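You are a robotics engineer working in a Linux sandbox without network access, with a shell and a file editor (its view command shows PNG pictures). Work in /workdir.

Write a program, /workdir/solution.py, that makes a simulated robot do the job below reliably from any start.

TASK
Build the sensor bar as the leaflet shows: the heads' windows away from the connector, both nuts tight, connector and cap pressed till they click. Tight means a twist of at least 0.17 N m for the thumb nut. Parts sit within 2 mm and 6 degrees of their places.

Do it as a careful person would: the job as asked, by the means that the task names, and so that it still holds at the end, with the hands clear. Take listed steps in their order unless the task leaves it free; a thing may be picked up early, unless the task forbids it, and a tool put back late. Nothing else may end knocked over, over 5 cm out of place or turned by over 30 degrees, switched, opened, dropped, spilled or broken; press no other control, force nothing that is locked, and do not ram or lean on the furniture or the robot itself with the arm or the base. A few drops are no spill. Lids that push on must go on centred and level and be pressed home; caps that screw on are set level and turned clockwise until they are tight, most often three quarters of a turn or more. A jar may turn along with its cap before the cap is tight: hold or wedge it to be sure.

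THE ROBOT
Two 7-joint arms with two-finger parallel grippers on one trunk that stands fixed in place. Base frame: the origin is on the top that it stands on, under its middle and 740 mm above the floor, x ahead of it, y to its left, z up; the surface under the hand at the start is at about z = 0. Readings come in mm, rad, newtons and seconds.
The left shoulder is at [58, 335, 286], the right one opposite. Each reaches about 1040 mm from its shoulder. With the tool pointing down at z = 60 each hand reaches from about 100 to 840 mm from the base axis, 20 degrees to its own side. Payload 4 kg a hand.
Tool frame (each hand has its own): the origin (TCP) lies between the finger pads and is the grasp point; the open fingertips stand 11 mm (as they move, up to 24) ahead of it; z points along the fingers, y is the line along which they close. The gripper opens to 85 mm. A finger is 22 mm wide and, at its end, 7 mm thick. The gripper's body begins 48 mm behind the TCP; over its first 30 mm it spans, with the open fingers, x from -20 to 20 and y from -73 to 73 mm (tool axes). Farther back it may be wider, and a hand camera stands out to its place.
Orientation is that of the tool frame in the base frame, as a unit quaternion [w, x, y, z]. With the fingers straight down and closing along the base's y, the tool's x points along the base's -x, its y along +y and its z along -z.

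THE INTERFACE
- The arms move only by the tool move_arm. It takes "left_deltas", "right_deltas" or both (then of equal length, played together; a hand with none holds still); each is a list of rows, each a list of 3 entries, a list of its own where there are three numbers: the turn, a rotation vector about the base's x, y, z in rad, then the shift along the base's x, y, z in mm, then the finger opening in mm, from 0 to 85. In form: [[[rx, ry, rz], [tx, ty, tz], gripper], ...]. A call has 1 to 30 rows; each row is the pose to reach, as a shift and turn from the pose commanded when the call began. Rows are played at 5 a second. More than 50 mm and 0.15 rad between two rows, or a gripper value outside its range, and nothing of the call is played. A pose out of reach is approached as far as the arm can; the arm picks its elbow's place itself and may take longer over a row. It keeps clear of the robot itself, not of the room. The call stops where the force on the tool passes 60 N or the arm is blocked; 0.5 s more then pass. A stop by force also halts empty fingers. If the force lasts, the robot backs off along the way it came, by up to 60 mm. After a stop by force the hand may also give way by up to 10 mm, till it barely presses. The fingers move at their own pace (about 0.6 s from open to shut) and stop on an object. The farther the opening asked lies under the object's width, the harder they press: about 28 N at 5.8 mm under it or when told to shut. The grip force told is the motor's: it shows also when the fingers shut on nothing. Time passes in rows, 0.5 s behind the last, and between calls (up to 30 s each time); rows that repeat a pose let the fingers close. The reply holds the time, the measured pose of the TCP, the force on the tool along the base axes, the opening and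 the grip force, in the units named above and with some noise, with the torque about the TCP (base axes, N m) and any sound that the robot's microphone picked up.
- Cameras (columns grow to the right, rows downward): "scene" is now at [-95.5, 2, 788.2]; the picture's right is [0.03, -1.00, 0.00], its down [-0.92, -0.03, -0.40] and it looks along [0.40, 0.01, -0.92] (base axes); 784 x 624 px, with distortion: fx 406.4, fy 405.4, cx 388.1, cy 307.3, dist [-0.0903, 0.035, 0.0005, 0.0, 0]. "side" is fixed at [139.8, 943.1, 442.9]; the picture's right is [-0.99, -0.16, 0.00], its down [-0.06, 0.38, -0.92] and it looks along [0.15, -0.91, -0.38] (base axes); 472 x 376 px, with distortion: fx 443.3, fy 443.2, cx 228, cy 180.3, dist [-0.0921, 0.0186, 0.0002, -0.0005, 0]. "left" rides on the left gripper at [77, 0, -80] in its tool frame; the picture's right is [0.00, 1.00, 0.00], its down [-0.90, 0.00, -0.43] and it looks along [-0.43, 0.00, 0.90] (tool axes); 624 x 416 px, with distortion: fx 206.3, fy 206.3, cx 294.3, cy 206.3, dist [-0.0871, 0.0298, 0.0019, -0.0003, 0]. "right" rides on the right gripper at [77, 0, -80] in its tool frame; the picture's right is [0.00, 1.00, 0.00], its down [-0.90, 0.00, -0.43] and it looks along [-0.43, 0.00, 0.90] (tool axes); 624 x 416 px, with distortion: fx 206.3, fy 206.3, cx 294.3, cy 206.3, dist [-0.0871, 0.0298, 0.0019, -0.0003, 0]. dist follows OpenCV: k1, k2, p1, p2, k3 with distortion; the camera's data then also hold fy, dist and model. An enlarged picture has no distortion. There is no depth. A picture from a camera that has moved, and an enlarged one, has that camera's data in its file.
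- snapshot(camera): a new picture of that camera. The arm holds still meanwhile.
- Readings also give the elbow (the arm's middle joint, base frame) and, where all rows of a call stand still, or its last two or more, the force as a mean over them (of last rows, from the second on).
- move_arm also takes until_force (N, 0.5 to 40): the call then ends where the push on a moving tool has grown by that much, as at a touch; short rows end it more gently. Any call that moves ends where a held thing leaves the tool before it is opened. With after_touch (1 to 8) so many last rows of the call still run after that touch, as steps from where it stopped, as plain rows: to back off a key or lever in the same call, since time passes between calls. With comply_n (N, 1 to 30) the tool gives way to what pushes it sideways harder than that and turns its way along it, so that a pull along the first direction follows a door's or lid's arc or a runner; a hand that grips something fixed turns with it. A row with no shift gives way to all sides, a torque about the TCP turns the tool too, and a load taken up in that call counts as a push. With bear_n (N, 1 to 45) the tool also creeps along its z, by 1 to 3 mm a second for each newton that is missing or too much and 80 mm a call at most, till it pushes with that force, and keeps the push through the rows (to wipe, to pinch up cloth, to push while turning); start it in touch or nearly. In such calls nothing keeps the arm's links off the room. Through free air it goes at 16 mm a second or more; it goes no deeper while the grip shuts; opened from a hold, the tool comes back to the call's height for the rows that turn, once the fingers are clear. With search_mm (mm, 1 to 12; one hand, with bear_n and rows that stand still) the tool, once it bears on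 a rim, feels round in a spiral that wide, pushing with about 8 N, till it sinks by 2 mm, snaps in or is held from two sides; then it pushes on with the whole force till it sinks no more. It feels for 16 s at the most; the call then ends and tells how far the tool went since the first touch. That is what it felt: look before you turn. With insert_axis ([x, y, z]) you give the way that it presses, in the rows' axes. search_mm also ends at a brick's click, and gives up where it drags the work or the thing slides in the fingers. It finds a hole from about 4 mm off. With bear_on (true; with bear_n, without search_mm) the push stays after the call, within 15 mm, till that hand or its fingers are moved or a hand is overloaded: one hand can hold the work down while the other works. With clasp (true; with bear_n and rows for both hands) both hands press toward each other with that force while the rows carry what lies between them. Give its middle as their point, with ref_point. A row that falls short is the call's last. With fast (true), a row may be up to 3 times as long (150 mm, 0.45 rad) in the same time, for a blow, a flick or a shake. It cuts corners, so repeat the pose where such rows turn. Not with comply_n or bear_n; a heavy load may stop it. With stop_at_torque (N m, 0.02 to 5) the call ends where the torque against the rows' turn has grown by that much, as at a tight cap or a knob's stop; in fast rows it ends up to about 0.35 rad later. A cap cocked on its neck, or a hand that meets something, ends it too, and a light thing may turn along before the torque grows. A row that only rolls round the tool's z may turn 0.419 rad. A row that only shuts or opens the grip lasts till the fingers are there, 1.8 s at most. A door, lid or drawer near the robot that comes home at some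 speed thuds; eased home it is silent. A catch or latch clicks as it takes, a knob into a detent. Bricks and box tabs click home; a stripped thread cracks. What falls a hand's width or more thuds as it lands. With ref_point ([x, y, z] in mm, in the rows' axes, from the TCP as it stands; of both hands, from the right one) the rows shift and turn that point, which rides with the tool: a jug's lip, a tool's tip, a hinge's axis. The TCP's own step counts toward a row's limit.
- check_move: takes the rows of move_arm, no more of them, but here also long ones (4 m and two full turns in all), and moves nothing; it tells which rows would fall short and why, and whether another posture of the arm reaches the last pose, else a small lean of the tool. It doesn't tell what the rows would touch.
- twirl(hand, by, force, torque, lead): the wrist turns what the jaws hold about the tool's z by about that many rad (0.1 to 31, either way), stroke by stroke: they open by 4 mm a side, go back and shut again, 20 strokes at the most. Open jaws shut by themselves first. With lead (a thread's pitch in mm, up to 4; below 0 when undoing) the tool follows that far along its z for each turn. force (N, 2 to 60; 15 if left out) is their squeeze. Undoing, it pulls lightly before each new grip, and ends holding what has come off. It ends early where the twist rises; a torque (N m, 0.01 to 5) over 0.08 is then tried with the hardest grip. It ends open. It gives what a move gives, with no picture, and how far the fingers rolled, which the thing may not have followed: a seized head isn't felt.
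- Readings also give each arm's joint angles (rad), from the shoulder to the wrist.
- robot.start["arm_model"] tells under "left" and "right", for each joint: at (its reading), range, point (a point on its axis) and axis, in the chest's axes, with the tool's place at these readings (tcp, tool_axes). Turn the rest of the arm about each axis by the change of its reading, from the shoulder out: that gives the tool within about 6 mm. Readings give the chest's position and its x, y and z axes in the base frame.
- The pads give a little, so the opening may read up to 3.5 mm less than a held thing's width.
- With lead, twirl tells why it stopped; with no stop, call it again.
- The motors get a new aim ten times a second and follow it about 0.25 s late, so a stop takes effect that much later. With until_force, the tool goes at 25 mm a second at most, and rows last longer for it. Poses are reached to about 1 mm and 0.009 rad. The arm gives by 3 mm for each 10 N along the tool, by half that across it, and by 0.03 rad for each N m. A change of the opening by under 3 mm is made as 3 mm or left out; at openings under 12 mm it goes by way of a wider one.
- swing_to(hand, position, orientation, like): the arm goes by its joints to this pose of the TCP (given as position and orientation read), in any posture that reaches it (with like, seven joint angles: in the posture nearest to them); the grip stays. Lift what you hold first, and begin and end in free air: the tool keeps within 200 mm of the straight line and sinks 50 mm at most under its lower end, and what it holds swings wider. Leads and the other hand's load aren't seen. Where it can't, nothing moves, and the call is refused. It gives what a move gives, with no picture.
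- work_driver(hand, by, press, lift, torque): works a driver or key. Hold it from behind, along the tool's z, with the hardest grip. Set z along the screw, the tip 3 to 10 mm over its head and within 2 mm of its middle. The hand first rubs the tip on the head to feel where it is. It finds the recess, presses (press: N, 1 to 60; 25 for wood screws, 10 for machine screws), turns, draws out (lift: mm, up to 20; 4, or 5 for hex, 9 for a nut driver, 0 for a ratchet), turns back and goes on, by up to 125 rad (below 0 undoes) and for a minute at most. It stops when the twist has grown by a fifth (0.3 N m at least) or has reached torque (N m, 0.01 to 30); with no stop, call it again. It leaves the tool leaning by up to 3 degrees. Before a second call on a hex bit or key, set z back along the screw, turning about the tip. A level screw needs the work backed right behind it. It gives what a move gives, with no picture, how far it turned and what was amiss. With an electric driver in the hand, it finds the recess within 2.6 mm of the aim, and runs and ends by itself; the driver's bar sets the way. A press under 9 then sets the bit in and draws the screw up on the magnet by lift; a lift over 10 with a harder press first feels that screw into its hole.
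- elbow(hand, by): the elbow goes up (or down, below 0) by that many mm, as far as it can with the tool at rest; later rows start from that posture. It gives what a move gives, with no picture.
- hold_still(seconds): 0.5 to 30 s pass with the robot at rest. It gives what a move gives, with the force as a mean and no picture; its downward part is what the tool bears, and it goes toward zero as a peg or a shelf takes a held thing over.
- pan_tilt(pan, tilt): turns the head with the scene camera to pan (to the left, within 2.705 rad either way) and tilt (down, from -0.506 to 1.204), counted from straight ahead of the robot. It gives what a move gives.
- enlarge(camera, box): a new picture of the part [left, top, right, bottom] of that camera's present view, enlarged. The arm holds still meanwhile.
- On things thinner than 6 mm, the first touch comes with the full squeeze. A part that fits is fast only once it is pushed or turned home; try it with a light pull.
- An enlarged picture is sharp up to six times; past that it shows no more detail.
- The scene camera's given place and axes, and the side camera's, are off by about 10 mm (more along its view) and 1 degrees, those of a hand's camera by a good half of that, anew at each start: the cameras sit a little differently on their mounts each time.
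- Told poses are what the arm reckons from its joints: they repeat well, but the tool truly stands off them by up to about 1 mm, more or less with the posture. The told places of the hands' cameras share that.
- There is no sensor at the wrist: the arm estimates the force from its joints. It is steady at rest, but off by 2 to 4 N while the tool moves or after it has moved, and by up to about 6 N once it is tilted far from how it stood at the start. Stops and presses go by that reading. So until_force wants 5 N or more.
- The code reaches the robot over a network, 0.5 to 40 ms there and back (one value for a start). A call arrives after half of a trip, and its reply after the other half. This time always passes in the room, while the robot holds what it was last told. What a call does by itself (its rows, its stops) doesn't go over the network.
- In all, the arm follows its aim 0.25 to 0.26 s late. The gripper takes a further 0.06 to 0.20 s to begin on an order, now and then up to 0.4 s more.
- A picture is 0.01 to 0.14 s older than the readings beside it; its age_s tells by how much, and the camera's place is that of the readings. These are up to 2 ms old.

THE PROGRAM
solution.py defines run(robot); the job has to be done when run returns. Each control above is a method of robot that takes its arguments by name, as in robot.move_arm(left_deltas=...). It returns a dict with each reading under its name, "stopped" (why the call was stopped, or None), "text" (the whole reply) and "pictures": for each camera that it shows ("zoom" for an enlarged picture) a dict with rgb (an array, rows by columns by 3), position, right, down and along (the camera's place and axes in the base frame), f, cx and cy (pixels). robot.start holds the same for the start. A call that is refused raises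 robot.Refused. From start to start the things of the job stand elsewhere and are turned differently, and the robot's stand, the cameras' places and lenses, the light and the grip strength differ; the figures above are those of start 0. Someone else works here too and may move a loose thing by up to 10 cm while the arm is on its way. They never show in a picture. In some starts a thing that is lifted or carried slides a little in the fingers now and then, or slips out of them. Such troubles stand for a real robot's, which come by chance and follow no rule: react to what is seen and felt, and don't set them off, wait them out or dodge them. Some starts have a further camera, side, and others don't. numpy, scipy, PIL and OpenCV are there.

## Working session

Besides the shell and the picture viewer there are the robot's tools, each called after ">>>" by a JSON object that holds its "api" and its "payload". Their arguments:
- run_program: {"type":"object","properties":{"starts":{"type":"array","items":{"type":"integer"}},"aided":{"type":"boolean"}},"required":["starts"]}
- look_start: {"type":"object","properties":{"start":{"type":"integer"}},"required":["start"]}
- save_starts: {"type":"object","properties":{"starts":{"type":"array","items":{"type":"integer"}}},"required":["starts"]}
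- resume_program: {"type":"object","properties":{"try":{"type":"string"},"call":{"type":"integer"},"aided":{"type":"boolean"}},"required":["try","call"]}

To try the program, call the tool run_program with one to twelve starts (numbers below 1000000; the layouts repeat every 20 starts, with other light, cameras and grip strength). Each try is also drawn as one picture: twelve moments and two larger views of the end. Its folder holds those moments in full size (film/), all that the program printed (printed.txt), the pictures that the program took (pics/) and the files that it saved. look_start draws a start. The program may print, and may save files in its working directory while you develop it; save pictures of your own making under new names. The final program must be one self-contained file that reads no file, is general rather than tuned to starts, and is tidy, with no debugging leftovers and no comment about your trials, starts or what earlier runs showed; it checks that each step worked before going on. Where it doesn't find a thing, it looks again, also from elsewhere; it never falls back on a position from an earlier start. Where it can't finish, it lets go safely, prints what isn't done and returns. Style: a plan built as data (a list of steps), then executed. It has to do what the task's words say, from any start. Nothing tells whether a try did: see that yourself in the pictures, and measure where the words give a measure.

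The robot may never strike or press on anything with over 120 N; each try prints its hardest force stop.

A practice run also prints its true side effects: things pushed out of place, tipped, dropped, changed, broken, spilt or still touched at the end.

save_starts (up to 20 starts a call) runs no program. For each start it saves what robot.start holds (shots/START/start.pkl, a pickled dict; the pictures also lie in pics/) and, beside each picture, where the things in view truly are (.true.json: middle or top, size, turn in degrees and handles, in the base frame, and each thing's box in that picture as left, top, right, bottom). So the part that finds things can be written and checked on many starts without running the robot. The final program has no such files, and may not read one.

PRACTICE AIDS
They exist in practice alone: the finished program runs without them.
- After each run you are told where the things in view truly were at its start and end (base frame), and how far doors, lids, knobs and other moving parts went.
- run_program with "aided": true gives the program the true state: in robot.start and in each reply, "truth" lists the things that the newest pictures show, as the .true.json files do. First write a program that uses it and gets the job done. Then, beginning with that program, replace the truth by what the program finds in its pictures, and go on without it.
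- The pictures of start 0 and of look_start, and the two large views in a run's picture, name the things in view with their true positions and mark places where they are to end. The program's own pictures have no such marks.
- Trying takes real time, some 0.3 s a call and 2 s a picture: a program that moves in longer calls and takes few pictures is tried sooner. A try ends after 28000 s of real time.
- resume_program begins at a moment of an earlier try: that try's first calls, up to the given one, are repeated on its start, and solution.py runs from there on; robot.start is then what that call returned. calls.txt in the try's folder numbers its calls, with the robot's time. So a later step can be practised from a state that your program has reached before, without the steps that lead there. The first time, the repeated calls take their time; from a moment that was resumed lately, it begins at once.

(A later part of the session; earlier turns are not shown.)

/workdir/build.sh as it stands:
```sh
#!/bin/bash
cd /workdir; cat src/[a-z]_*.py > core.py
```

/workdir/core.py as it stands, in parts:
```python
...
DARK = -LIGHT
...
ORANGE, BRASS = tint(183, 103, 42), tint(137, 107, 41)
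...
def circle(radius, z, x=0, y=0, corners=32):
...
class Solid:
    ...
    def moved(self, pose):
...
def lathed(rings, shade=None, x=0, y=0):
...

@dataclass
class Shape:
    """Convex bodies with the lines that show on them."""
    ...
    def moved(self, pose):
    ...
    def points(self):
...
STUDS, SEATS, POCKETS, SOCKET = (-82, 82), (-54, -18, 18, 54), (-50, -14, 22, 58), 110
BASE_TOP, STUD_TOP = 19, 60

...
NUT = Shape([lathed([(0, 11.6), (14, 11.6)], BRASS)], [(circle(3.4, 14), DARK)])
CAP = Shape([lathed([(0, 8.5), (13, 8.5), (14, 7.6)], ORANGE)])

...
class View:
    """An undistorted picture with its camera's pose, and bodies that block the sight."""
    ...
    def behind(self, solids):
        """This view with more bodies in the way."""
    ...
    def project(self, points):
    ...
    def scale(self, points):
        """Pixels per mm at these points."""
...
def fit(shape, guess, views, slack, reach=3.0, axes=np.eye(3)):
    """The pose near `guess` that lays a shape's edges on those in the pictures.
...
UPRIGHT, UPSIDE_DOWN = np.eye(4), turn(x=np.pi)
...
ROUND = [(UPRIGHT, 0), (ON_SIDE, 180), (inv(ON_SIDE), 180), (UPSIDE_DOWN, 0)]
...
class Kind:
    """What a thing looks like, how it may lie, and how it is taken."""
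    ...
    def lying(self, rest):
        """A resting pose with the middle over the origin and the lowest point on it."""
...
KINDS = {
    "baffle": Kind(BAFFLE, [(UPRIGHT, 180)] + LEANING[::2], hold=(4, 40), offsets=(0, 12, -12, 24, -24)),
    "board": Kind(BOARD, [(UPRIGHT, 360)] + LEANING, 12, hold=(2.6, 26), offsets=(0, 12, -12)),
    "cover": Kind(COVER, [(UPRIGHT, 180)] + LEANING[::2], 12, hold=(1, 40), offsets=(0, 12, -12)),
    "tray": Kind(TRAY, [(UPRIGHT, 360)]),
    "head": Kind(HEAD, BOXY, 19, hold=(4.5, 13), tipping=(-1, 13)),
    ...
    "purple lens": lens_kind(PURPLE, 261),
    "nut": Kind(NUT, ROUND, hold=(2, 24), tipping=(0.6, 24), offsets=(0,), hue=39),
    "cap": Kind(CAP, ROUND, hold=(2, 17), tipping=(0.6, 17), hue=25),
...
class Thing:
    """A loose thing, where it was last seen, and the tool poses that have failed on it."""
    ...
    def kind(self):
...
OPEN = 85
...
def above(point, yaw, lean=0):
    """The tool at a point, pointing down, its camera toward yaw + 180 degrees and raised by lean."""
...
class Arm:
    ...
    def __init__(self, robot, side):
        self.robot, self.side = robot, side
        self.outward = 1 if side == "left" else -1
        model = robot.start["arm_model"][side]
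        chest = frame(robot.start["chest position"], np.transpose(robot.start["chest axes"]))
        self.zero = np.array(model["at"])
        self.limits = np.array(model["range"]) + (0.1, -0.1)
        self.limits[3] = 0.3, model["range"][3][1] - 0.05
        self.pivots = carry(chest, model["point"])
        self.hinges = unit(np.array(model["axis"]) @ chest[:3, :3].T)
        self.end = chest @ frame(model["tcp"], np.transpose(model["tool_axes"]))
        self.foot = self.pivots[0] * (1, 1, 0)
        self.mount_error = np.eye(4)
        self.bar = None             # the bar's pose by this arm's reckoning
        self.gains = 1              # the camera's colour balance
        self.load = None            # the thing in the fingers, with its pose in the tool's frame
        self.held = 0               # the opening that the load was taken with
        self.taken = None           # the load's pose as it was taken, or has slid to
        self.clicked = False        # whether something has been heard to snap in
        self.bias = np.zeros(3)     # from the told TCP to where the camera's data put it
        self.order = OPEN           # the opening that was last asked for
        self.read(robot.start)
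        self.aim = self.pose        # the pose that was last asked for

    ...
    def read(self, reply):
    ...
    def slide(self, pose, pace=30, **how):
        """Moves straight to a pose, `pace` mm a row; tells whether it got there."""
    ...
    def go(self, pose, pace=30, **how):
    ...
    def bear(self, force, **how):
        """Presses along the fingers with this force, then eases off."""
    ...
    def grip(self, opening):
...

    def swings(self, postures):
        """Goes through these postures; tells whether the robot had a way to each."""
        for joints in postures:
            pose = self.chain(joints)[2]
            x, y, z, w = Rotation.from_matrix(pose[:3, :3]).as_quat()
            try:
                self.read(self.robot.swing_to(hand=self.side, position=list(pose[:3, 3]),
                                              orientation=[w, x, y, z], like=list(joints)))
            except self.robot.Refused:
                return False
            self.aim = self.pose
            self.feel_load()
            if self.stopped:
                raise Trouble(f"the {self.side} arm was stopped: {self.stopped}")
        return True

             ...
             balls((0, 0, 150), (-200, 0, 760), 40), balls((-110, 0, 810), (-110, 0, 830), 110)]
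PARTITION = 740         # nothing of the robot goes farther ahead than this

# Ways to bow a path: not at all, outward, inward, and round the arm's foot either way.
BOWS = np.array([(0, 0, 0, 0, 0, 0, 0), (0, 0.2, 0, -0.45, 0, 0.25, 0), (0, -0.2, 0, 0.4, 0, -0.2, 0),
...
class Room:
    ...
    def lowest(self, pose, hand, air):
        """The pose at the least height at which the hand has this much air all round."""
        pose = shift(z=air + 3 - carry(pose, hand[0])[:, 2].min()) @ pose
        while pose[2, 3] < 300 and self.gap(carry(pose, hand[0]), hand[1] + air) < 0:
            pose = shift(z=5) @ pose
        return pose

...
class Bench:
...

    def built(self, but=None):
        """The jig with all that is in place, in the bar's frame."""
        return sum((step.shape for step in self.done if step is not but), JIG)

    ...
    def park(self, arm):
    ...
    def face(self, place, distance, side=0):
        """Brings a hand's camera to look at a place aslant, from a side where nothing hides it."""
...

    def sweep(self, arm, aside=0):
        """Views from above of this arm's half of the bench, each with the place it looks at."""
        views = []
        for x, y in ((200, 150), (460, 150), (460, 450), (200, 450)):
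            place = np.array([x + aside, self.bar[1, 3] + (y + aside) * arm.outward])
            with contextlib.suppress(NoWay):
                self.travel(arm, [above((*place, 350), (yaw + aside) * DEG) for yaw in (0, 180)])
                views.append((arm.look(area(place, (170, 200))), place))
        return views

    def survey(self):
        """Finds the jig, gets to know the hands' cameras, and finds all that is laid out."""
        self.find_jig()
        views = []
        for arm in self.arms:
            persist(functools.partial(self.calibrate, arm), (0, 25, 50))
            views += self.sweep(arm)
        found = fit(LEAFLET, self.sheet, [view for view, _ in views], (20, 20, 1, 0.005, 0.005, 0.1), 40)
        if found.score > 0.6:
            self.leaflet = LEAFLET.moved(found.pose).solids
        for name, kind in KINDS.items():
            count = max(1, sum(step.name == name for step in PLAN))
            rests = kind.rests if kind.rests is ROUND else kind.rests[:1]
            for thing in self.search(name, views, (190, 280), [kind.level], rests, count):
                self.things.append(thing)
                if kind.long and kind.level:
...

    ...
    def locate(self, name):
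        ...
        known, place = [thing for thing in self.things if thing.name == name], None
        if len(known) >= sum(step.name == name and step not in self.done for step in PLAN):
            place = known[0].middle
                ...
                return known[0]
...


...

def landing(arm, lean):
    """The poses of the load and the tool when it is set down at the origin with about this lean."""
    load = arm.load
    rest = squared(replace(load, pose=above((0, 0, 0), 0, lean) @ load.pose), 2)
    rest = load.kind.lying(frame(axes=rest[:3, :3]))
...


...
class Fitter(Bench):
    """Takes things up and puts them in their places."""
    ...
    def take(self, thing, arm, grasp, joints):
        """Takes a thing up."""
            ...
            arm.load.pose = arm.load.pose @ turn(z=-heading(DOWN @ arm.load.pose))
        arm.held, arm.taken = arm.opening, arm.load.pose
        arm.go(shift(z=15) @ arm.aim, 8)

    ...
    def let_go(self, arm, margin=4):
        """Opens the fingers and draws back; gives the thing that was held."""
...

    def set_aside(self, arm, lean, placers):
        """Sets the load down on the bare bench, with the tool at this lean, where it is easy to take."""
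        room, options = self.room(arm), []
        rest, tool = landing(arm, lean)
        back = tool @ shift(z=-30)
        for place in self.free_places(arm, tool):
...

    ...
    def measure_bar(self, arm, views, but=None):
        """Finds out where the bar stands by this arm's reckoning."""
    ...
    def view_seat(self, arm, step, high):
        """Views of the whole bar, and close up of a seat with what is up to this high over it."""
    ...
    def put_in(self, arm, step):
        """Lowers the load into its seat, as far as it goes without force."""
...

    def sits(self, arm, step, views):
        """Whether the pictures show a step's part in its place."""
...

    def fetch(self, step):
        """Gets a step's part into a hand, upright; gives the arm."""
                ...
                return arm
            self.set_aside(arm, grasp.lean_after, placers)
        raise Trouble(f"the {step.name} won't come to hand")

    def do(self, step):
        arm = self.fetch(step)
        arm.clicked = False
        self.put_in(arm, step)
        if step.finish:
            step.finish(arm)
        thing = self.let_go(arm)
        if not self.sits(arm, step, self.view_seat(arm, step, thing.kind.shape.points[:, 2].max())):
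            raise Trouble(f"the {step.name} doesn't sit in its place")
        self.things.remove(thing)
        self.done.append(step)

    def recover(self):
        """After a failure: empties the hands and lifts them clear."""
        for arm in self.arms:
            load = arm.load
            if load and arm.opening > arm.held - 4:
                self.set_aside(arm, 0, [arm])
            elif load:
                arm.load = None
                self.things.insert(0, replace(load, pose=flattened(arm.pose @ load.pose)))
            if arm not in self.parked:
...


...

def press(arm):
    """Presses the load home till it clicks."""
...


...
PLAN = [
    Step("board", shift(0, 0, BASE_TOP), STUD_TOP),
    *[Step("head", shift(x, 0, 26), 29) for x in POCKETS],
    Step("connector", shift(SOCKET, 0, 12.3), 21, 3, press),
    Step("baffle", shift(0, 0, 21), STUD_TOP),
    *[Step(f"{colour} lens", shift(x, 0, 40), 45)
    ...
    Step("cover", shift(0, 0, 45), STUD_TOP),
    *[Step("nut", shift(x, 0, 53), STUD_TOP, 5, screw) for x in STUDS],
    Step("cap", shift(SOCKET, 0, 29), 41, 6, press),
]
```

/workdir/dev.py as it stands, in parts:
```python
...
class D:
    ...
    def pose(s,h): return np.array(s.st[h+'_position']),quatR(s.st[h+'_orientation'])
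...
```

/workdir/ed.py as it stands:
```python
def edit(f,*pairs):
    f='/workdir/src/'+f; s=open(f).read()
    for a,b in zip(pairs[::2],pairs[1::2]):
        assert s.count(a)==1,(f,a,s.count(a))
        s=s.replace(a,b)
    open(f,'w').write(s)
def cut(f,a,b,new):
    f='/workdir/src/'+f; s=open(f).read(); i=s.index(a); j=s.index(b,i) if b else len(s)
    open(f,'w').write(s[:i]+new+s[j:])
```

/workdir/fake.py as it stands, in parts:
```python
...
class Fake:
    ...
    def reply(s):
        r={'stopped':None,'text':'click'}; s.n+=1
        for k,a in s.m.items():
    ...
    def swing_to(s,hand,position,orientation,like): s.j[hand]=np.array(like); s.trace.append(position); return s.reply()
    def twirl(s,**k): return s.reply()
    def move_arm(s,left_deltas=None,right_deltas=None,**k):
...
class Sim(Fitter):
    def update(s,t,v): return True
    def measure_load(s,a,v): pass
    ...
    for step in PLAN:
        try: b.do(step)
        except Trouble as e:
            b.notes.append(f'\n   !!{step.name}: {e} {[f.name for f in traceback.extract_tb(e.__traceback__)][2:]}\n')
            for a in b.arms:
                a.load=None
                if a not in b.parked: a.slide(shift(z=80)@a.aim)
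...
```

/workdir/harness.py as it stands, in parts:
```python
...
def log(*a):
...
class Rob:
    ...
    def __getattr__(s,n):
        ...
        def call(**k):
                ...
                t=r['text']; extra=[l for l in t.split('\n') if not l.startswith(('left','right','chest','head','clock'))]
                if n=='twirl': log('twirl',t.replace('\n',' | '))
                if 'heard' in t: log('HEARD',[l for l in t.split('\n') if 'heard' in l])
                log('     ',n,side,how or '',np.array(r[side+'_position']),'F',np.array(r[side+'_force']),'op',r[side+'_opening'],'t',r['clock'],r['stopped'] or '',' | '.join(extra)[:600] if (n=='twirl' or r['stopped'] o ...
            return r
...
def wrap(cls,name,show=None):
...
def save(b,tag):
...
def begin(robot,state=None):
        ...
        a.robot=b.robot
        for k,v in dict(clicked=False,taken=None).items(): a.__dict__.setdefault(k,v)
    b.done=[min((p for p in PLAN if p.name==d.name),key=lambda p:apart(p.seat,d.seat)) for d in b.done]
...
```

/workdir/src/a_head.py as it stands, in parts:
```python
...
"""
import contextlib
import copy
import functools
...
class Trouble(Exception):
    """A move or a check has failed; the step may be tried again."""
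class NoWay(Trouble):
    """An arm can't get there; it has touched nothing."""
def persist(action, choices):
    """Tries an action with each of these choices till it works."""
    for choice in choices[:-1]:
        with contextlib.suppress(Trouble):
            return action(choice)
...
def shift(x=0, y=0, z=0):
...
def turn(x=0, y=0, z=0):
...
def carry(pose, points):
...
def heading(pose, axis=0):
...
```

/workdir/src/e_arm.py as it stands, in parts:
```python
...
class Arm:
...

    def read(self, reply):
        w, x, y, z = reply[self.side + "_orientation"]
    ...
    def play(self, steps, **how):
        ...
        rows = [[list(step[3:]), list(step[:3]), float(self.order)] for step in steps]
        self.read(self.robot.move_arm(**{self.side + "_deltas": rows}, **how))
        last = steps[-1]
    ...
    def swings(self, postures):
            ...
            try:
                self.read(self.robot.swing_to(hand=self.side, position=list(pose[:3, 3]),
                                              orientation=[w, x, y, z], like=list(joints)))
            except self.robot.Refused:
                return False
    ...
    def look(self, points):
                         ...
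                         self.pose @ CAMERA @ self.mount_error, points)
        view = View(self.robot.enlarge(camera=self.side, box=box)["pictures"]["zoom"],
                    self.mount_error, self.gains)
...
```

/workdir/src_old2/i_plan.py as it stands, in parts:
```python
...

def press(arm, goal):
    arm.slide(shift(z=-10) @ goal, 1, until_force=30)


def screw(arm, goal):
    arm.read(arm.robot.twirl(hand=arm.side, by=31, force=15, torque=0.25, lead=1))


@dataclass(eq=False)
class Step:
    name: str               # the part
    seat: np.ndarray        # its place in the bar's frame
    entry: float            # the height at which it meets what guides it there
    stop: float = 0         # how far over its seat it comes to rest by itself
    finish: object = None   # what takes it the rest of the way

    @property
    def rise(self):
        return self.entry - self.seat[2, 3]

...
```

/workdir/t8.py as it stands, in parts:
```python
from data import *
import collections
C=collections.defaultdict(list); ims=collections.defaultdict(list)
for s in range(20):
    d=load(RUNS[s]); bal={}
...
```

```bash
cd /workdir; cat > /tmp/e1.py <<'EOF'
from ed import *
edit('e_arm.py','''    def swings(self''','''    def twirl(self, torque):
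        """Turns the load clockwise, stroke by stroke; tells whether the twist has reached this torque."""
        self.read(self.robot.twirl(hand=self.side, by=20, force=15, torque=torque, lead=PITCH))
        self.aim, self.order = self.pose, self.opening
        return "rose to the torque" in (self.stopped or "")

    def swings(self''')
edit('b_shapes.py','BASE_TOP, STUD_TOP = 19, 60','BASE_TOP, STUD_TOP, PITCH = 19, 60, 1',
'CAP = Shape([lathed([(0, 8.5), (13, 8.5), (14, 7.6)], ORANGE)])','CAP = Shape([lathed([(0, 8.5), (13, 8.5), (14, 7.6)], ORANGE)], [(circle(6.3, 0)[::-1], DARK)])')
edit('d_kinds.py','Kind(NUT, ROUND, hold=(2, 24)','Kind(NUT, ROUND[:2], hold=(6, 24)')
edit('g_bench.py','kind.rests if kind.rests is ROUND else kind.rests[:1]','kind.rests[:1] if kind.repeat else kind.rests')
edit('f_room.py','''        pose = shift(z=air + 3 - carry(pose, hand[0])[:, 2].min()) @ pose
''','''        pose = shift(z=max(air + 3, LOOSE) - carry(pose, hand[0])[:, 2].min()) @ pose
''','''PARTITION = 740         # nothing of the robot goes farther ahead than this
''','''PARTITION = 740         # nothing of the robot goes farther ahead than this
LOOSE = 34              # no loose thing reaches this high, wherever it is put
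''')
cut('h_hands.py','    def sits(','    def fetch(','''    def sits(self, arm, step):
        """Whether this arm's camera sees a step's part in its place."""
        shape = KINDS[step.name].shape
        views = self.view_seat(arm, step, shape.points[:, 2].max())
        self.measure_bar(arm, [view.behind(step.shape.moved(arm.bar).solids) for view in views], step)
        views = [view.behind(self.built(step).moved(arm.bar).solids) for view in views]
        seat = arm.bar @ step.seat
        found = fit(shape, seat, views, (1, 1, 0.5, 0.02, 0.02, 0.04), 3)
        due, seen = (views[0].project(carry(pose, shape.points)) for pose in (seat, found.pose))
        miss = norm(seen - due, axis=1) / views[0].scale(carry(seat, shape.points))
        return found.score > 0.3 and miss.max() < 2

    def inspect(self, step):
        """Whether a step's part is seen in its place, from one side or another."""
        place = carry(self.bar @ step.seat, KINDS[step.name].shape.points).max(0)
        place[:2] = (self.bar @ step.seat)[:2, 3]
        return any(self.sits(self.face(place, 230, side), step) for side in range(2))

''')
cut('h_hands.py','    def do(','    def recover(','''    def do(self, step):
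        """Fetches a step's part, fits it, and makes sure that it sits."""
        arm = self.fetch(step)
        arm.clicked = False
        goal = self.put_in(arm, step)
        if step.finish:
            step.finish(arm, goal)
        thing = self.let_go(arm)
        if not (self.sits(arm, step) or self.inspect(step)):
            raise Trouble(f"the {step.name} doesn't sit in its place")
        self.things.remove(thing)
        self.done.append(step)

    def look_over(self):
        """Checks the small parts that lie loose in the bar; any that has shifted is to be done again."""
        for step in list(itertools.takewhile(lambda step: not KINDS[step.name].long, self.done[::-1])):
            if not step.finish and not self.inspect(step):
                self.done.remove(step)
                self.things.insert(0, Thing(step.name, self.bar @ step.seat))

''')
cut('i_plan.py','def press(','@dataclass','''def press(arm, goal):
    """Presses the load home till it clicks."""
    for force in (18, 26, 36):
        if not arm.clicked:
            arm.bear(force)
    if not arm.clicked:
        raise Trouble(f"the {arm.load.name} doesn't click")


def screw(arm, goal):
    """Turns the load down its thread till it is tight: 0.17 N m, and more if the grip allows."""
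    for torque in (0.25, 0.25, 0.25, 0.25, 0.22, 0.19):
        if arm.twirl(torque):
            return
        arm.go(shift(z=max(0, goal[2, 3] + 1 - arm.pose[2, 3])) @ arm.aim)
    raise Trouble(f"the {arm.load.name} doesn't get tight")


''')
edit('i_plan.py','STUD_TOP, 5, screw','STUD_TOP, 6, screw','shift(SOCKET, 0, 29), 41, 6, press','shift(SOCKET, 0, 30), 41, 5, press',
'''41, 5, press),
]
''','''41, 5, press),
]
TRIES = 8       # for each step


def work(fitter):
    """Goes through the plan; a step that fails is cleared up and tried again."""
    tries = collections.Counter()
    while fitter.to_do():
        step = fitter.to_do()[0]
        tries[step] += 1
        if tries[step] > TRIES:
            raise Trouble(f"the {step.name} has failed {TRIES} times")
        try:
            fitter.do(step)
            if any(KINDS[coming.name].long for coming in fitter.to_do()[:1]):
                fitter.look_over()
        except (Trouble, fitter.robot.Refused) as trouble:
            print(f"Trouble with the {step.name}: {trouble}.")
            persist(fitter.recover, (True, True, False))


def run(robot):
    fitter = Fitter(robot)
    try:
        persist(fitter.survey, (0, 30))
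        work(fitter)
    except (Trouble, robot.Refused) as trouble:
        print(f"Giving up: {trouble}.")
    finally:
        with contextlib.suppress(Trouble, robot.Refused):
            persist(fitter.recover, (True, False))
            for arm in fitter.arms:
                fitter.park(arm)
        left = ", ".join(step.name for step in fitter.to_do())
        print(f"Not fitted: {left}." if left else "The sensor bar is built.")
''')
edit('a_head.py','import contextlib\n','import collections\nimport contextlib\n')
edit('g_bench.py','''    def built(self''','''    def to_do(self):
        return [step for step in PLAN if step not in self.done]

    def built(self''','sum(step.name == name and step not in self.done for step in PLAN)','sum(step.name == name for step in self.to_do())',
'''    def survey(self):
        """Finds the jig, gets to know the hands' cameras, and finds all that is laid out."""
''','''    def survey(self, aside):
        """Finds the jig, gets to know the hands' cameras, and finds all that is laid out."""
''','views += self.sweep(arm)','views += self.sweep(arm, aside)','def sweep(self, arm, aside=0)','def sweep(self, arm, aside)')
cut('h_hands.py','    def recover(',None,'''    def recover(self, carrying):
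        """Empties the hands and lifts them clear; a load is carried to the bench, or else put down where it is."""
        for arm in self.arms:
            load = arm.load
            if load and arm.opening < arm.held - 4:
                arm.load = None
                self.things.insert(0, self.fallen(replace(load, pose=arm.pose @ load.pose)))
            elif load and carrying and arm.order == 0:
                self.set_aside(arm, arm.lean, self.arms)
            elif load:
                if arm.order == 0:
                    arm.slide(shift(z=-arm.pose[2, 3]) @ arm.aim, 4, until_force=6)
                self.let_go(arm)
            if arm not in self.parked:
                arm.grip(max(arm.order, min(OPEN, arm.opening + 8)))
                arm.slide(shift(z=max(0, 130 - arm.pose[2, 3])) @ arm.aim, 15, until_force=15)

    def fallen(self, thing):
        """Where a thing is likely to lie that has left the fingers."""
        x, y, _ = thing.middle
        return replace(thing, pose=shift(x, y) @ turn(z=heading(thing.pose)) @ thing.kind.lying(UPRIGHT))
''')
edit('e_arm.py','''        self.taken = None           # the load's pose as it was taken, or has slid to
''','''        self.taken = None           # the load's pose as it was taken, or has slid to
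        self.lean = 0               # the lean with which the tool is to set it down
''')
edit('h_hands.py','arm.held, arm.taken = arm.opening, arm.load.pose','arm.held, arm.taken, arm.lean = arm.opening, arm.load.pose, grasp.lean_after',
'self.set_aside(arm, grasp.lean_after, placers)','self.set_aside(arm, placers)','self.set_aside(arm, arm.lean, self.arms)','self.set_aside(arm, self.arms)',
'''    def set_aside(self, arm, lean, placers):
        """Sets the load down on the bare bench, with the tool at this lean, where it is easy to take."""
        room, options = self.room(arm), []
        rest, tool = landing(arm, lean)
''','''    def set_aside(self, arm, placers):
        """Sets the load down on the bare bench, where it is easy to take for one of these arms."""
        room, options = self.room(arm), []
        rest, tool = landing(arm)
''','''        rest, tool = landing(arm, lean)
''','''        rest, tool = landing(arm)
''','''def landing(arm, lean):
    """The poses of the load and the tool when it is set down at the origin with about this lean."""''','''def landing(arm):
    """The poses of the load and the tool when it is set down at the origin."""''','above((0, 0, 0), 0, lean) @ load.pose','above((0, 0, 0), 0, arm.lean) @ load.pose')
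EOF
python3 /tmp/e1.py; ./build.sh; python3 -c "import core"
cat > drv.py <<'EOF'
import sys
state=sys.argv[1] if len(sys.argv)>1 and sys.argv[1]!='-' else None
last=int(sys.argv[2]) if len(sys.argv)>2 else 99
import shutil,time,os
tag=time.strftime('%d%H%M%S'); d=f'/workdir/snap/{tag}'; os.makedirs(d)
for f in('core.py','harness.py','dbg.py'): shutil.copy('/workdir/'+f,d)
open('/workdir/solution.py','w').write(f'''import sys; sys.path[:0]=[{d!r},'/workdir']
import harness
def run(robot):
    harness.main(robot,{state!r},{last})
''')
if state:
    import pickle,core; print('call',pickle.load(open(state,'rb'))[2])
EOF
python3 - <<'EOF'
s=open('/workdir/harness.py').read()
s=s.replace("dict(clicked=False,taken=None)","dict(clicked=False,taken=None,lean=0)")
s=s.replace("if n=='twirl': log('twirl',t.replace('\\n',' | '))","if n=='twirl': log('twirl',k['torque'],r[side+'_position'],[l for l in t.split('\\n') if l.startswith(('fingers','strokes','stopped'))])")
s=s.replace("if (n=='twirl' or r['stopped'] or 'heard' in t) else ''","if 0 else ''")
s+='''
class Stop(Exception): pass
def main(robot,state,last):
    b=begin(robot,state)
    do=Fitter.do
    def do2(s,step):
        i=PLAN.index(step)
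        if i>last: raise Stop
        log('STEP',i,step.name)
        try: do(s,step)
        except Trouble as e: log('TROUBLE',step.name,e); raise
        save(s,i+1)
    Fitter.do=do2
    rec=Fitter.recover
    def rec2(s,c):
        if any(a.load for a in s.arms) or s.to_do(): save(s,'t%d'%N[0])
        log('RECOVER',c); rec(s,c)
    Fitter.recover=rec2
    sv=Fitter.survey
    def sv2(s,a):
        if not s.things: sv(s,a); save(s,0)
    Fitter.survey=sv2
    core.Fitter_=Fitter; core.Fitter=lambda r: b
    try: core.run(b.robot)
    except Stop: pass
    except Exception as e: log(traceback.format_exc()); print('CRASH',repr(e))
    finally: core.Fitter=Fitter
    log('END')
for n in('sits','inspect'): wrap(Fitter,n,lambda s,r,*a:f'{a[-1].name} {r}')
'''
open('/workdir/harness.py','w').write(s)
EOF
cat dbg.py | head -20; cat fakeall.sh; grep -n "RUNS" data.py
```

```text
from core import *
import pickle,json,glob,time
from sheet import sheet
np.set_printoptions(precision=2,suppress=True,linewidth=170)
def draw(view,shape,pose,im=None,col=(0,255,255),k=1,n=220):
    if im is None: im=cv2.resize(np.ascontiguousarray(np.clip(view.rgb[...,::-1],0,255)).astype(np.uint8),None,fx=k,fy=k,interpolation=cv2.INTER_CUBIC)
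    p,t,s=edges(shape,pose,view.pose[:3,3],shape.girth/n,True); p=p[view.shows(p)]
    for u in view.project(p): cv2.circle(im,tuple(np.round(((u+.5)*k-.5)*8).astype(int)),5,col,-1,cv2.LINE_AA,3)
    return im
def crop(view,pts,im,k=1,pad=15,size=None):
    u=view.project(pts)*k; lo=np.maximum(u.min(0)-pad,0).astype(int); hi=(u.max(0)+pad).astype(int)
    c=im[lo[1]:hi[1],lo[0]:hi[0]]
    if c.size==0: c=im
    if size: s=size/max(c.shape[:2]); c=cv2.resize(c,None,fx=s,fy=s,interpolation=cv2.INTER_CUBIC)
    return c
def pp(P): return '%s yaw %.1f tilt %.1f'%(P[:3,3],heading(P)/DEG,np.arccos(np.clip(P[2,2],-1,1))/DEG)
def state(run,k): return pickle.load(open(glob.glob(f'/workdir/runs/{run}*/state_{k}.pkl')[0],'rb'))[0]
def pv(run,n,arm):
    f=glob.glob(f'/workdir/runs/{run}*/pics/{n:03d}_zoom.json')[0]; p=json.load(open(f)); p['rgb']=cv2.imread(f[:-4]+'png')[...,::-1]
    v=View(p,arm.mount_error,arm.gains); v.tool=v.told@inv(CAMERA); return v
export OMP_NUM_THREADS=1 OPENBLAS_NUM_THREADS=1; timeout 560 python3 fake.py 0 1 2 3 4 5 6 7 8 9 > /tmp/a 2>&1 & timeout 560 python3 fake.py 10 11 12 13 14 15 16 17 18 19 > /tmp/b 2>&1; wait; cat /tmp/a /tmp/b | sed -E 's/ [a-z ]{4}:[lr]0//g'
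2:RUNS={s:glob.glob(f'/workdir/runs/01[01]_start{s+40}')[0] for s in range(20)}
10:    d=load(RUNS[s])
```

```bash
cd /workdir; cat > /tmp/e1.py <<'EOF'
from ed import *
edit('e_arm.py','''    def read(self, reply):''','''    def ask(self, control, **arguments):
        try:
            return control(**arguments)
        except self.robot.Refused as why:
            raise NoWay(f"the robot has refused: {why}") from None

    def read(self, reply):''',
'self.read(self.robot.move_arm(**{self.side + "_deltas": rows}, **how))','self.read(self.ask(self.robot.move_arm, **{self.side + "_deltas": rows}, **how))',
'self.read(self.robot.twirl(hand=self.side,','self.read(self.ask(self.robot.twirl, hand=self.side,',
'''                self.read(self.robot.swing_to(hand=self.side, position=list(pose[:3, 3]),
                                              orientation=[w, x, y, z], like=list(joints)))
            except self.robot.Refused:''','''                self.read(self.ask(self.robot.swing_to, hand=self.side, position=list(pose[:3, 3]),
                                   orientation=[w, x, y, z], like=list(joints)))
            except NoWay:''',
'View(self.robot.enlarge(camera=self.side, box=box)','View(self.ask(self.robot.enlarge, camera=self.side, box=box)')
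edit('i_plan.py','except (Trouble, fitter.robot.Refused) as trouble','except Trouble as trouble','except (Trouble, robot.Refused) as trouble','except Trouble as trouble','contextlib.suppress(Trouble, robot.Refused)','contextlib.suppress(Trouble)')
EOF
python3 /tmp/e1.py; ./build.sh
python3 - <<'EOF'
s=open('/workdir/fake.py').read()
s=s.replace("'text':'click'","'text':'heard: snap'").replace("def twirl(s,**k): return s.reply()","def twirl(s,**k): return dict(s.reply(),stopped='rose to the torque')")
s=s.replace("def update(s,t,v): return True","def update(s,*a,**k): return True")
s=s.replace("""        try: b.do(step)
""","""        try:
            try: b.do(step)
            except Trouble as e:
                b.notes.append(f'({e} {[f.name for f in traceback.extract_tb(e.__traceback__)][2:]})'); b.recover(True); b.do(step)
""")
open('/workdir/fake.py','w').write(s)
EOF
./fakeall.sh 2>&1 || bash fakeall.sh
```

```text
bash: line 172: ./fakeall.sh: Permission denied
0 19s 368 boar:l15 HIGH88 head:l15 conn:r55 HIGH94 HIGH89 nut:r0 nut:r0 cap:r0
1 24s 390 head:l15 head:l30 conn:l45 HIGH89 cove:l15 nut:l0 nut:l0 cap:r0
2 24s 375 conn:r50 HIGH89 cove:l15 nut:r0 nut:r0 cap:l0
3 22s 368 conn:l35 HIGH89 gree:l15 nut:r0 nut:r0 cap:r0
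4 58s 400 boar:l15 HIGH88 conn:l35 cove:l15 nut:r0 nut:l0 nut:l0 cap:l0
5 18s 368 head:r15 conn:r50 nut:r0 nut:r0 cap:r0
6 16s 355 conn:r55 nut:l0 nut:l0 cap:r0
7 43s 424 head:r15 conn:r35 red :r30 nut:r15 nut:r0 nut:l15 nut:r0 cap:r0
8 53s 429 head:r30 HIGH85 head:r15 conn:l50 (the left arm finds no free way ['fetch', 'take', 'take', 'enter', 'follow']) conn:l35 yell:r15 nut:l0 nut:r0 cap:r0
9 18s 365 conn:r45 HIGH87 cove:l15 nut:l0 nut:l0 cap:r0
10 26s 377 conn:l50 HIGH128 nut:r0 nut:r0 cap:l0
11 23s 390 conn:l50 cove:l15 nut:l15 nut:l0 nut:l0 cap:l0
12 24s 373 HIGH85 conn:r55 HIGH87 cove:l30 HIGH112 nut:r0 HIGH96 nut:r0 cap:r0
13 39s 415 head:r15 head:r15 conn:r50 HIGH223 purp:r15 nut:r0 nut:r0 cap:r0
14 32s 396 head:r30 head:r15 conn:r55 yell:r15 nut:r0 nut:r0 cap:r0
15 58s 405 boar:l15 HIGH91 conn:l35 HIGH89 gree:l55 cove:l30 HIGH111 nut:r0 nut:r0 cap:r0
16 48s 413 head:r15 conn:r15 conn:r55 purp:r15 HIGH89 nut:r0 HIGH86 nut:r0 cap:r15 cap:r0
17 41s 362 conn:l35 HIGH97 yell:l15 nut:l0 nut:r0 cap:r0
18 34s 401 head:r15 conn:l55 HIGH87 cove:r15 nut:r0 nut:r0 cap:r0
19 31s 386 head:l15 conn:r55 red :r15 nut:r0 nut:r15 nut:r0 cap:r0
```

```bash
cd /workdir; python3 drv.py -
```

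```text
(no output)
```

>>> {"api": "run_program", "payload": {"starts": [100,108,110,115]}}

```text
start 100: the program ran to its end; ended at 152 s after 54 calls; force stops 0; side effects: none; picture: runs/028_start100/film.png
truly, at the start (base frame, mm): circuit board middle [286.0, 346.0, 17.0], turned -65.0 degrees; light baffle middle [516.0, 384.0, 12.0], turned -63.0 degrees; cover plate middle [212.0, 317.0, 16.0], turned -65.0 degrees; sensor head middle [195.0, -126.0, 24.0], turned -103.0 degrees; red lens middle [459.0, -377.0, 8.0], turned -130.0 degrees; sensor head middle [184.0, -174.0, 24.0], turned -103.0 degrees; green lens middle [176.0, -27.0, 8.0], turned 98.0 degrees; sensor head middle [172.0, -223.0, 24.0], turned -103.0 degrees; yellow lens middle [466.0, -155.0, 8.0], turned 59.0 degrees; sensor head middle [161.0, -272.0, 24.0], turned -103.0 degrees; purple lens middle [437.0, -4.0, 8.0], turned -10.0 degrees; thumb nut middle [209.0, 19.0, 7.0], turned -9.0 degrees; thumb nut middle [423.0, -73.0, 7.0], turned 135.0 degrees; round connector middle [110.0, -402.0, 10.0], turned 4.0 degrees; connector cap middle [367.0, -49.0, 7.0], turned 179.0 degrees; leaflet middle [611.0, -48.0, 133.0], turned -94.0 degrees
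truly, at the end (base frame, mm): circuit board middle [286.0, 346.0, 17.0], turned -65.0 degrees; light baffle middle [516.0, 384.0, 12.0], turned -63.0 degrees; cover plate middle [212.0, 317.0, 16.0], turned -65.0 degrees; sensor head middle [195.0, -126.0, 24.0], turned -103.0 degrees; red lens middle [459.0, -377.0, 8.0], turned -130.0 degrees; sensor head middle [184.0, -174.0, 24.0], turned -103.0 degrees; green lens middle [176.0, -27.0, 8.0], turned 98.0 degrees; sensor head middle [172.0, -223.0, 24.0], turned -103.0 degrees; yellow lens middle [466.0, -155.0, 8.0], turned 59.0 degrees; sensor head middle [161.0, -272.0, 24.0], turned -103.0 degrees; purple lens middle [437.0, -4.0, 8.0], turned -10.0 degrees; thumb nut middle [209.0, 19.0, 7.0], turned -9.0 degrees; thumb nut middle [423.0, -73.0, 7.0], turned 135.0 degrees; round connector middle [110.0, -402.0, 10.0], turned 4.0 degrees; connector cap middle [367.0, -49.0, 7.0], turned 179.0 degrees; small parts rack middle [236.0, -213.0, 10.0], turned -103.0 degrees
CRASH AttributeError("'NoneType' object has no attribute 'start'")

start 108: the program ran to its end; ended at 153 s after 57 calls; force stops 0; side effects: none; picture: runs/028_start108/film.png
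truly, at the start (base frame, mm): circuit board middle [294.0, 276.0, 17.0], turned -111.0 degrees; light baffle middle [463.0, 169.0, 12.0], turned 154.0 degrees; cover plate middle [220.0, 309.0, 16.0], turned -111.0 degrees; sensor head middle [250.0, -314.0, 24.0], turned -88.0 degrees; red lens middle [222.0, -232.0, 8.0], turned -137.0 degrees; sensor head middle [252.0, -364.0, 24.0], turned -88.0 degrees; green lens middle [462.0, -136.0, 8.0], turned 31.0 degrees; sensor head middle [254.0, -414.0, 24.0], turned -88.0 degrees; sensor head middle [256.0, -464.0, 24.0], turned -88.0 degrees; purple lens middle [389.0, -182.0, 8.0], turned -67.0 degrees; thumb nut middle [167.0, -47.0, 7.0], turned 38.0 degrees; thumb nut middle [436.0, -476.0, 7.0], turned 84.0 degrees; round connector middle [188.0, -147.0, 10.0], turned 167.0 degrees; connector cap middle [442.0, -356.0, 7.0], turned 75.0 degrees; leaflet middle [622.0, -149.0, 133.0], turned -99.0 degrees; small parts rack middle [313.0, -387.0, 10.0], turned -88.0 degrees
truly, at the end (base frame, mm): circuit board middle [294.0, 276.0, 17.0], turned -111.0 degrees; light baffle middle [463.0, 169.0, 12.0], turned 154.0 degrees; cover plate middle [220.0, 309.0, 16.0], turned -111.0 degrees; sensor head middle [250.0, -314.0, 24.0], turned -88.0 degrees; red lens middle [222.0, -232.0, 8.0], turned -137.0 degrees; sensor head middle [252.0, -364.0, 24.0], turned -88.0 degrees; green lens middle [462.0, -136.0, 8.0], turned 31.0 degrees; sensor head middle [254.0, -414.0, 24.0], turned -88.0 degrees; yellow lens middle [185.0, -471.0, 8.0], turned 24.0 degrees; sensor head middle [256.0, -464.0, 24.0], turned -88.0 degrees; purple lens middle [389.0, -182.0, 8.0], turned -67.0 degrees; thumb nut middle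 [167.0, -47.0, 7.0], turned 38.0 degrees; thumb nut middle [436.0, -476.0, 7.0], turned 84.0 degrees; round connector middle [188.0, -147.0, 10.0], turned 167.0 degrees; connector cap middle [442.0, -356.0, 7.0], turned 75.0 degrees; small parts rack middle [313.0, -387.0, 10.0], turned -88.0 degrees
CRASH AttributeError("'NoneType' object has no attribute 'start'")

start 110: the program ran to its end; ended at 154 s after 55 calls; force stops 0; side effects: none; picture: runs/028_start110/film.png
truly, at the start (base frame, mm): circuit board middle [358.0, 359.0, 17.0], turned -63.0 degrees; light baffle middle [553.0, 392.0, 12.0], turned 94.0 degrees; cover plate middle [284.0, 327.0, 16.0], turned -63.0 degrees; sensor head middle [259.0, -187.0, 24.0], turned -89.0 degrees; red lens middle [319.0, -429.0, 8.0], turned 54.0 degrees; sensor head middle [260.0, -237.0, 24.0], turned -89.0 degrees; green lens middle [449.0, -328.0, 8.0], turned 150.0 degrees; sensor head middle [261.0, -287.0, 24.0], turned -89.0 degrees; yellow lens middle [446.0, -190.0, 8.0], turned -46.0 degrees; sensor head middle [262.0, -337.0, 24.0], turned -89.0 degrees; purple lens middle [431.0, -64.0, 8.0], turned 162.0 degrees; thumb nut middle [207.0, -41.0, 7.0], turned 89.0 degrees; thumb nut middle [203.0, -117.0, 7.0], turned 53.0 degrees; round connector middle [365.0, -73.0, 10.0], turned -94.0 degrees; connector cap middle [171.0, -184.0, 7.0], turned -93.0 degrees; leaflet middle [626.0, 52.0, 133.0], turned -84.0 degrees
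truly, at the end (base frame, mm): circuit board middle [358.0, 359.0, 17.0], turned -63.0 degrees; light baffle middle [553.0, 392.0, 12.0], turned 94.0 degrees; cover plate middle [284.0, 327.0, 16.0], turned -63.0 degrees; sensor head middle [259.0, -187.0, 24.0], turned -89.0 degrees; red lens middle [319.0, -429.0, 8.0], turned 54.0 degrees; sensor head middle [260.0, -237.0, 24.0], turned -89.0 degrees; green lens middle [449.0, -328.0, 8.0], turned 150.0 degrees; sensor head middle [261.0, -287.0, 24.0], turned -89.0 degrees; yellow lens middle [446.0, -190.0, 8.0], turned -46.0 degrees; sensor head middle [262.0, -337.0, 24.0], turned -89.0 degrees; purple lens middle [431.0, -64.0, 8.0], turned 162.0 degrees; thumb nut middle [207.0, -41.0, 7.0], turned 89.0 degrees; thumb nut middle [203.0, -117.0, 7.0], turned 53.0 degrees; round connector middle [365.0, -73.0, 10.0], turned -94.0 degrees; connector cap middle [171.0, -184.0, 7.0], turned -93.0 degrees; small parts rack middle [320.0, -261.0, 10.0], turned -89.0 degrees
CRASH AttributeError("'NoneType' object has no attribute 'start'")

start 115: the program ran to its end; ended at 151 s after 52 calls; force stops 0; side effects: none; picture: runs/028_start115/film.png
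truly, at the start (base frame, mm): circuit board middle [252.0, 395.0, 17.0], turned -102.0 degrees; light baffle middle [473.0, 485.0, 12.0], turned -174.0 degrees; cover plate middle [174.0, 417.0, 16.0], turned -102.0 degrees; sensor head middle [215.0, -102.0, 24.0], turned -83.0 degrees; red lens middle [160.0, -24.0, 8.0], turned -161.0 degrees; sensor head middle [221.0, -152.0, 24.0], turned -83.0 degrees; green lens middle [369.0, 34.0, 8.0], turned 80.0 degrees; sensor head middle [227.0, -201.0, 24.0], turned -83.0 degrees; yellow lens middle [452.0, -275.0, 8.0], turned -112.0 degrees; sensor head middle [232.0, -251.0, 24.0], turned -83.0 degrees; purple lens middle [228.0, 117.0, 8.0], turned 123.0 degrees; thumb nut middle [372.0, -330.0, 7.0], turned 124.0 degrees; thumb nut middle [252.0, 24.0, 7.0], turned -22.0 degrees; round connector middle [265.0, -353.0, 10.0], turned 124.0 degrees; connector cap middle [441.0, -42.0, 7.0], turned 175.0 degrees; bar base middle [315.0, 150.0, 34.0], turned -90.0 degrees
truly, at the end (base frame, mm): circuit board middle [252.0, 395.0, 17.0], turned -102.0 degrees; light baffle middle [473.0, 485.0, 12.0], turned -174.0 degrees; cover plate middle [174.0, 417.0, 16.0], turned -102.0 degrees; sensor head middle [215.0, -102.0, 24.0], turned -83.0 degrees; red lens middle [160.0, -24.0, 8.0], turned -161.0 degrees; sensor head middle [221.0, -152.0, 24.0], turned -83.0 degrees; green lens middle [369.0, 34.0, 8.0], turned 80.0 degrees; sensor head middle [227.0, -201.0, 24.0], turned -83.0 degrees; yellow lens middle [452.0, -275.0, 8.0], turned -112.0 degrees; sensor head middle [232.0, -251.0, 24.0], turned -83.0 degrees; purple lens middle [228.0, 117.0, 8.0], turned 123.0 degrees; thumb nut middle [372.0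, -330.0, 7.0], turned 124.0 degrees; thumb nut middle [252.0, 24.0, 7.0], turned -22.0 degrees; round connector middle [265.0, -353.0, 10.0], turned 124.0 degrees; connector cap middle [441.0, -42.0, 7.0], turned 175.0 degrees; small parts rack middle [283.0, -169.0, 10.0], turned -83.0 degrees
CRASH AttributeError("'NoneType' object has no attribute 'start'")
```

```bash
cd /workdir; for d in runs/028*; do echo $d; tail -1 $d/log.txt; done
```

```text
runs/028_start100
 199s c54 END
runs/028_start108
 199s c57 END
runs/028_start110
 204s c55 END
runs/028_start115
 195s c52 END
```

```bash
cd /workdir; python3 - <<'EOF'
s=open('/workdir/harness.py').read()
s=s.replace("    core.Fitter_=Fitter; core.Fitter=lambda r: b\n","    def once(r): core.Fitter=Fitter; return b\n    core.Fitter=once\n")
open('/workdir/harness.py','w').write(s)
EOF
python3 drv.py -; (for i in $(seq 1 60); do sleep 60; echo $(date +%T) $(free -m | awk 'NR==2{print $3}') $(uptime | sed 's/.*average//') $(pgrep -c python); done > /tmp/mon.txt 2>&1 &) 
```

```text
(no output)
```

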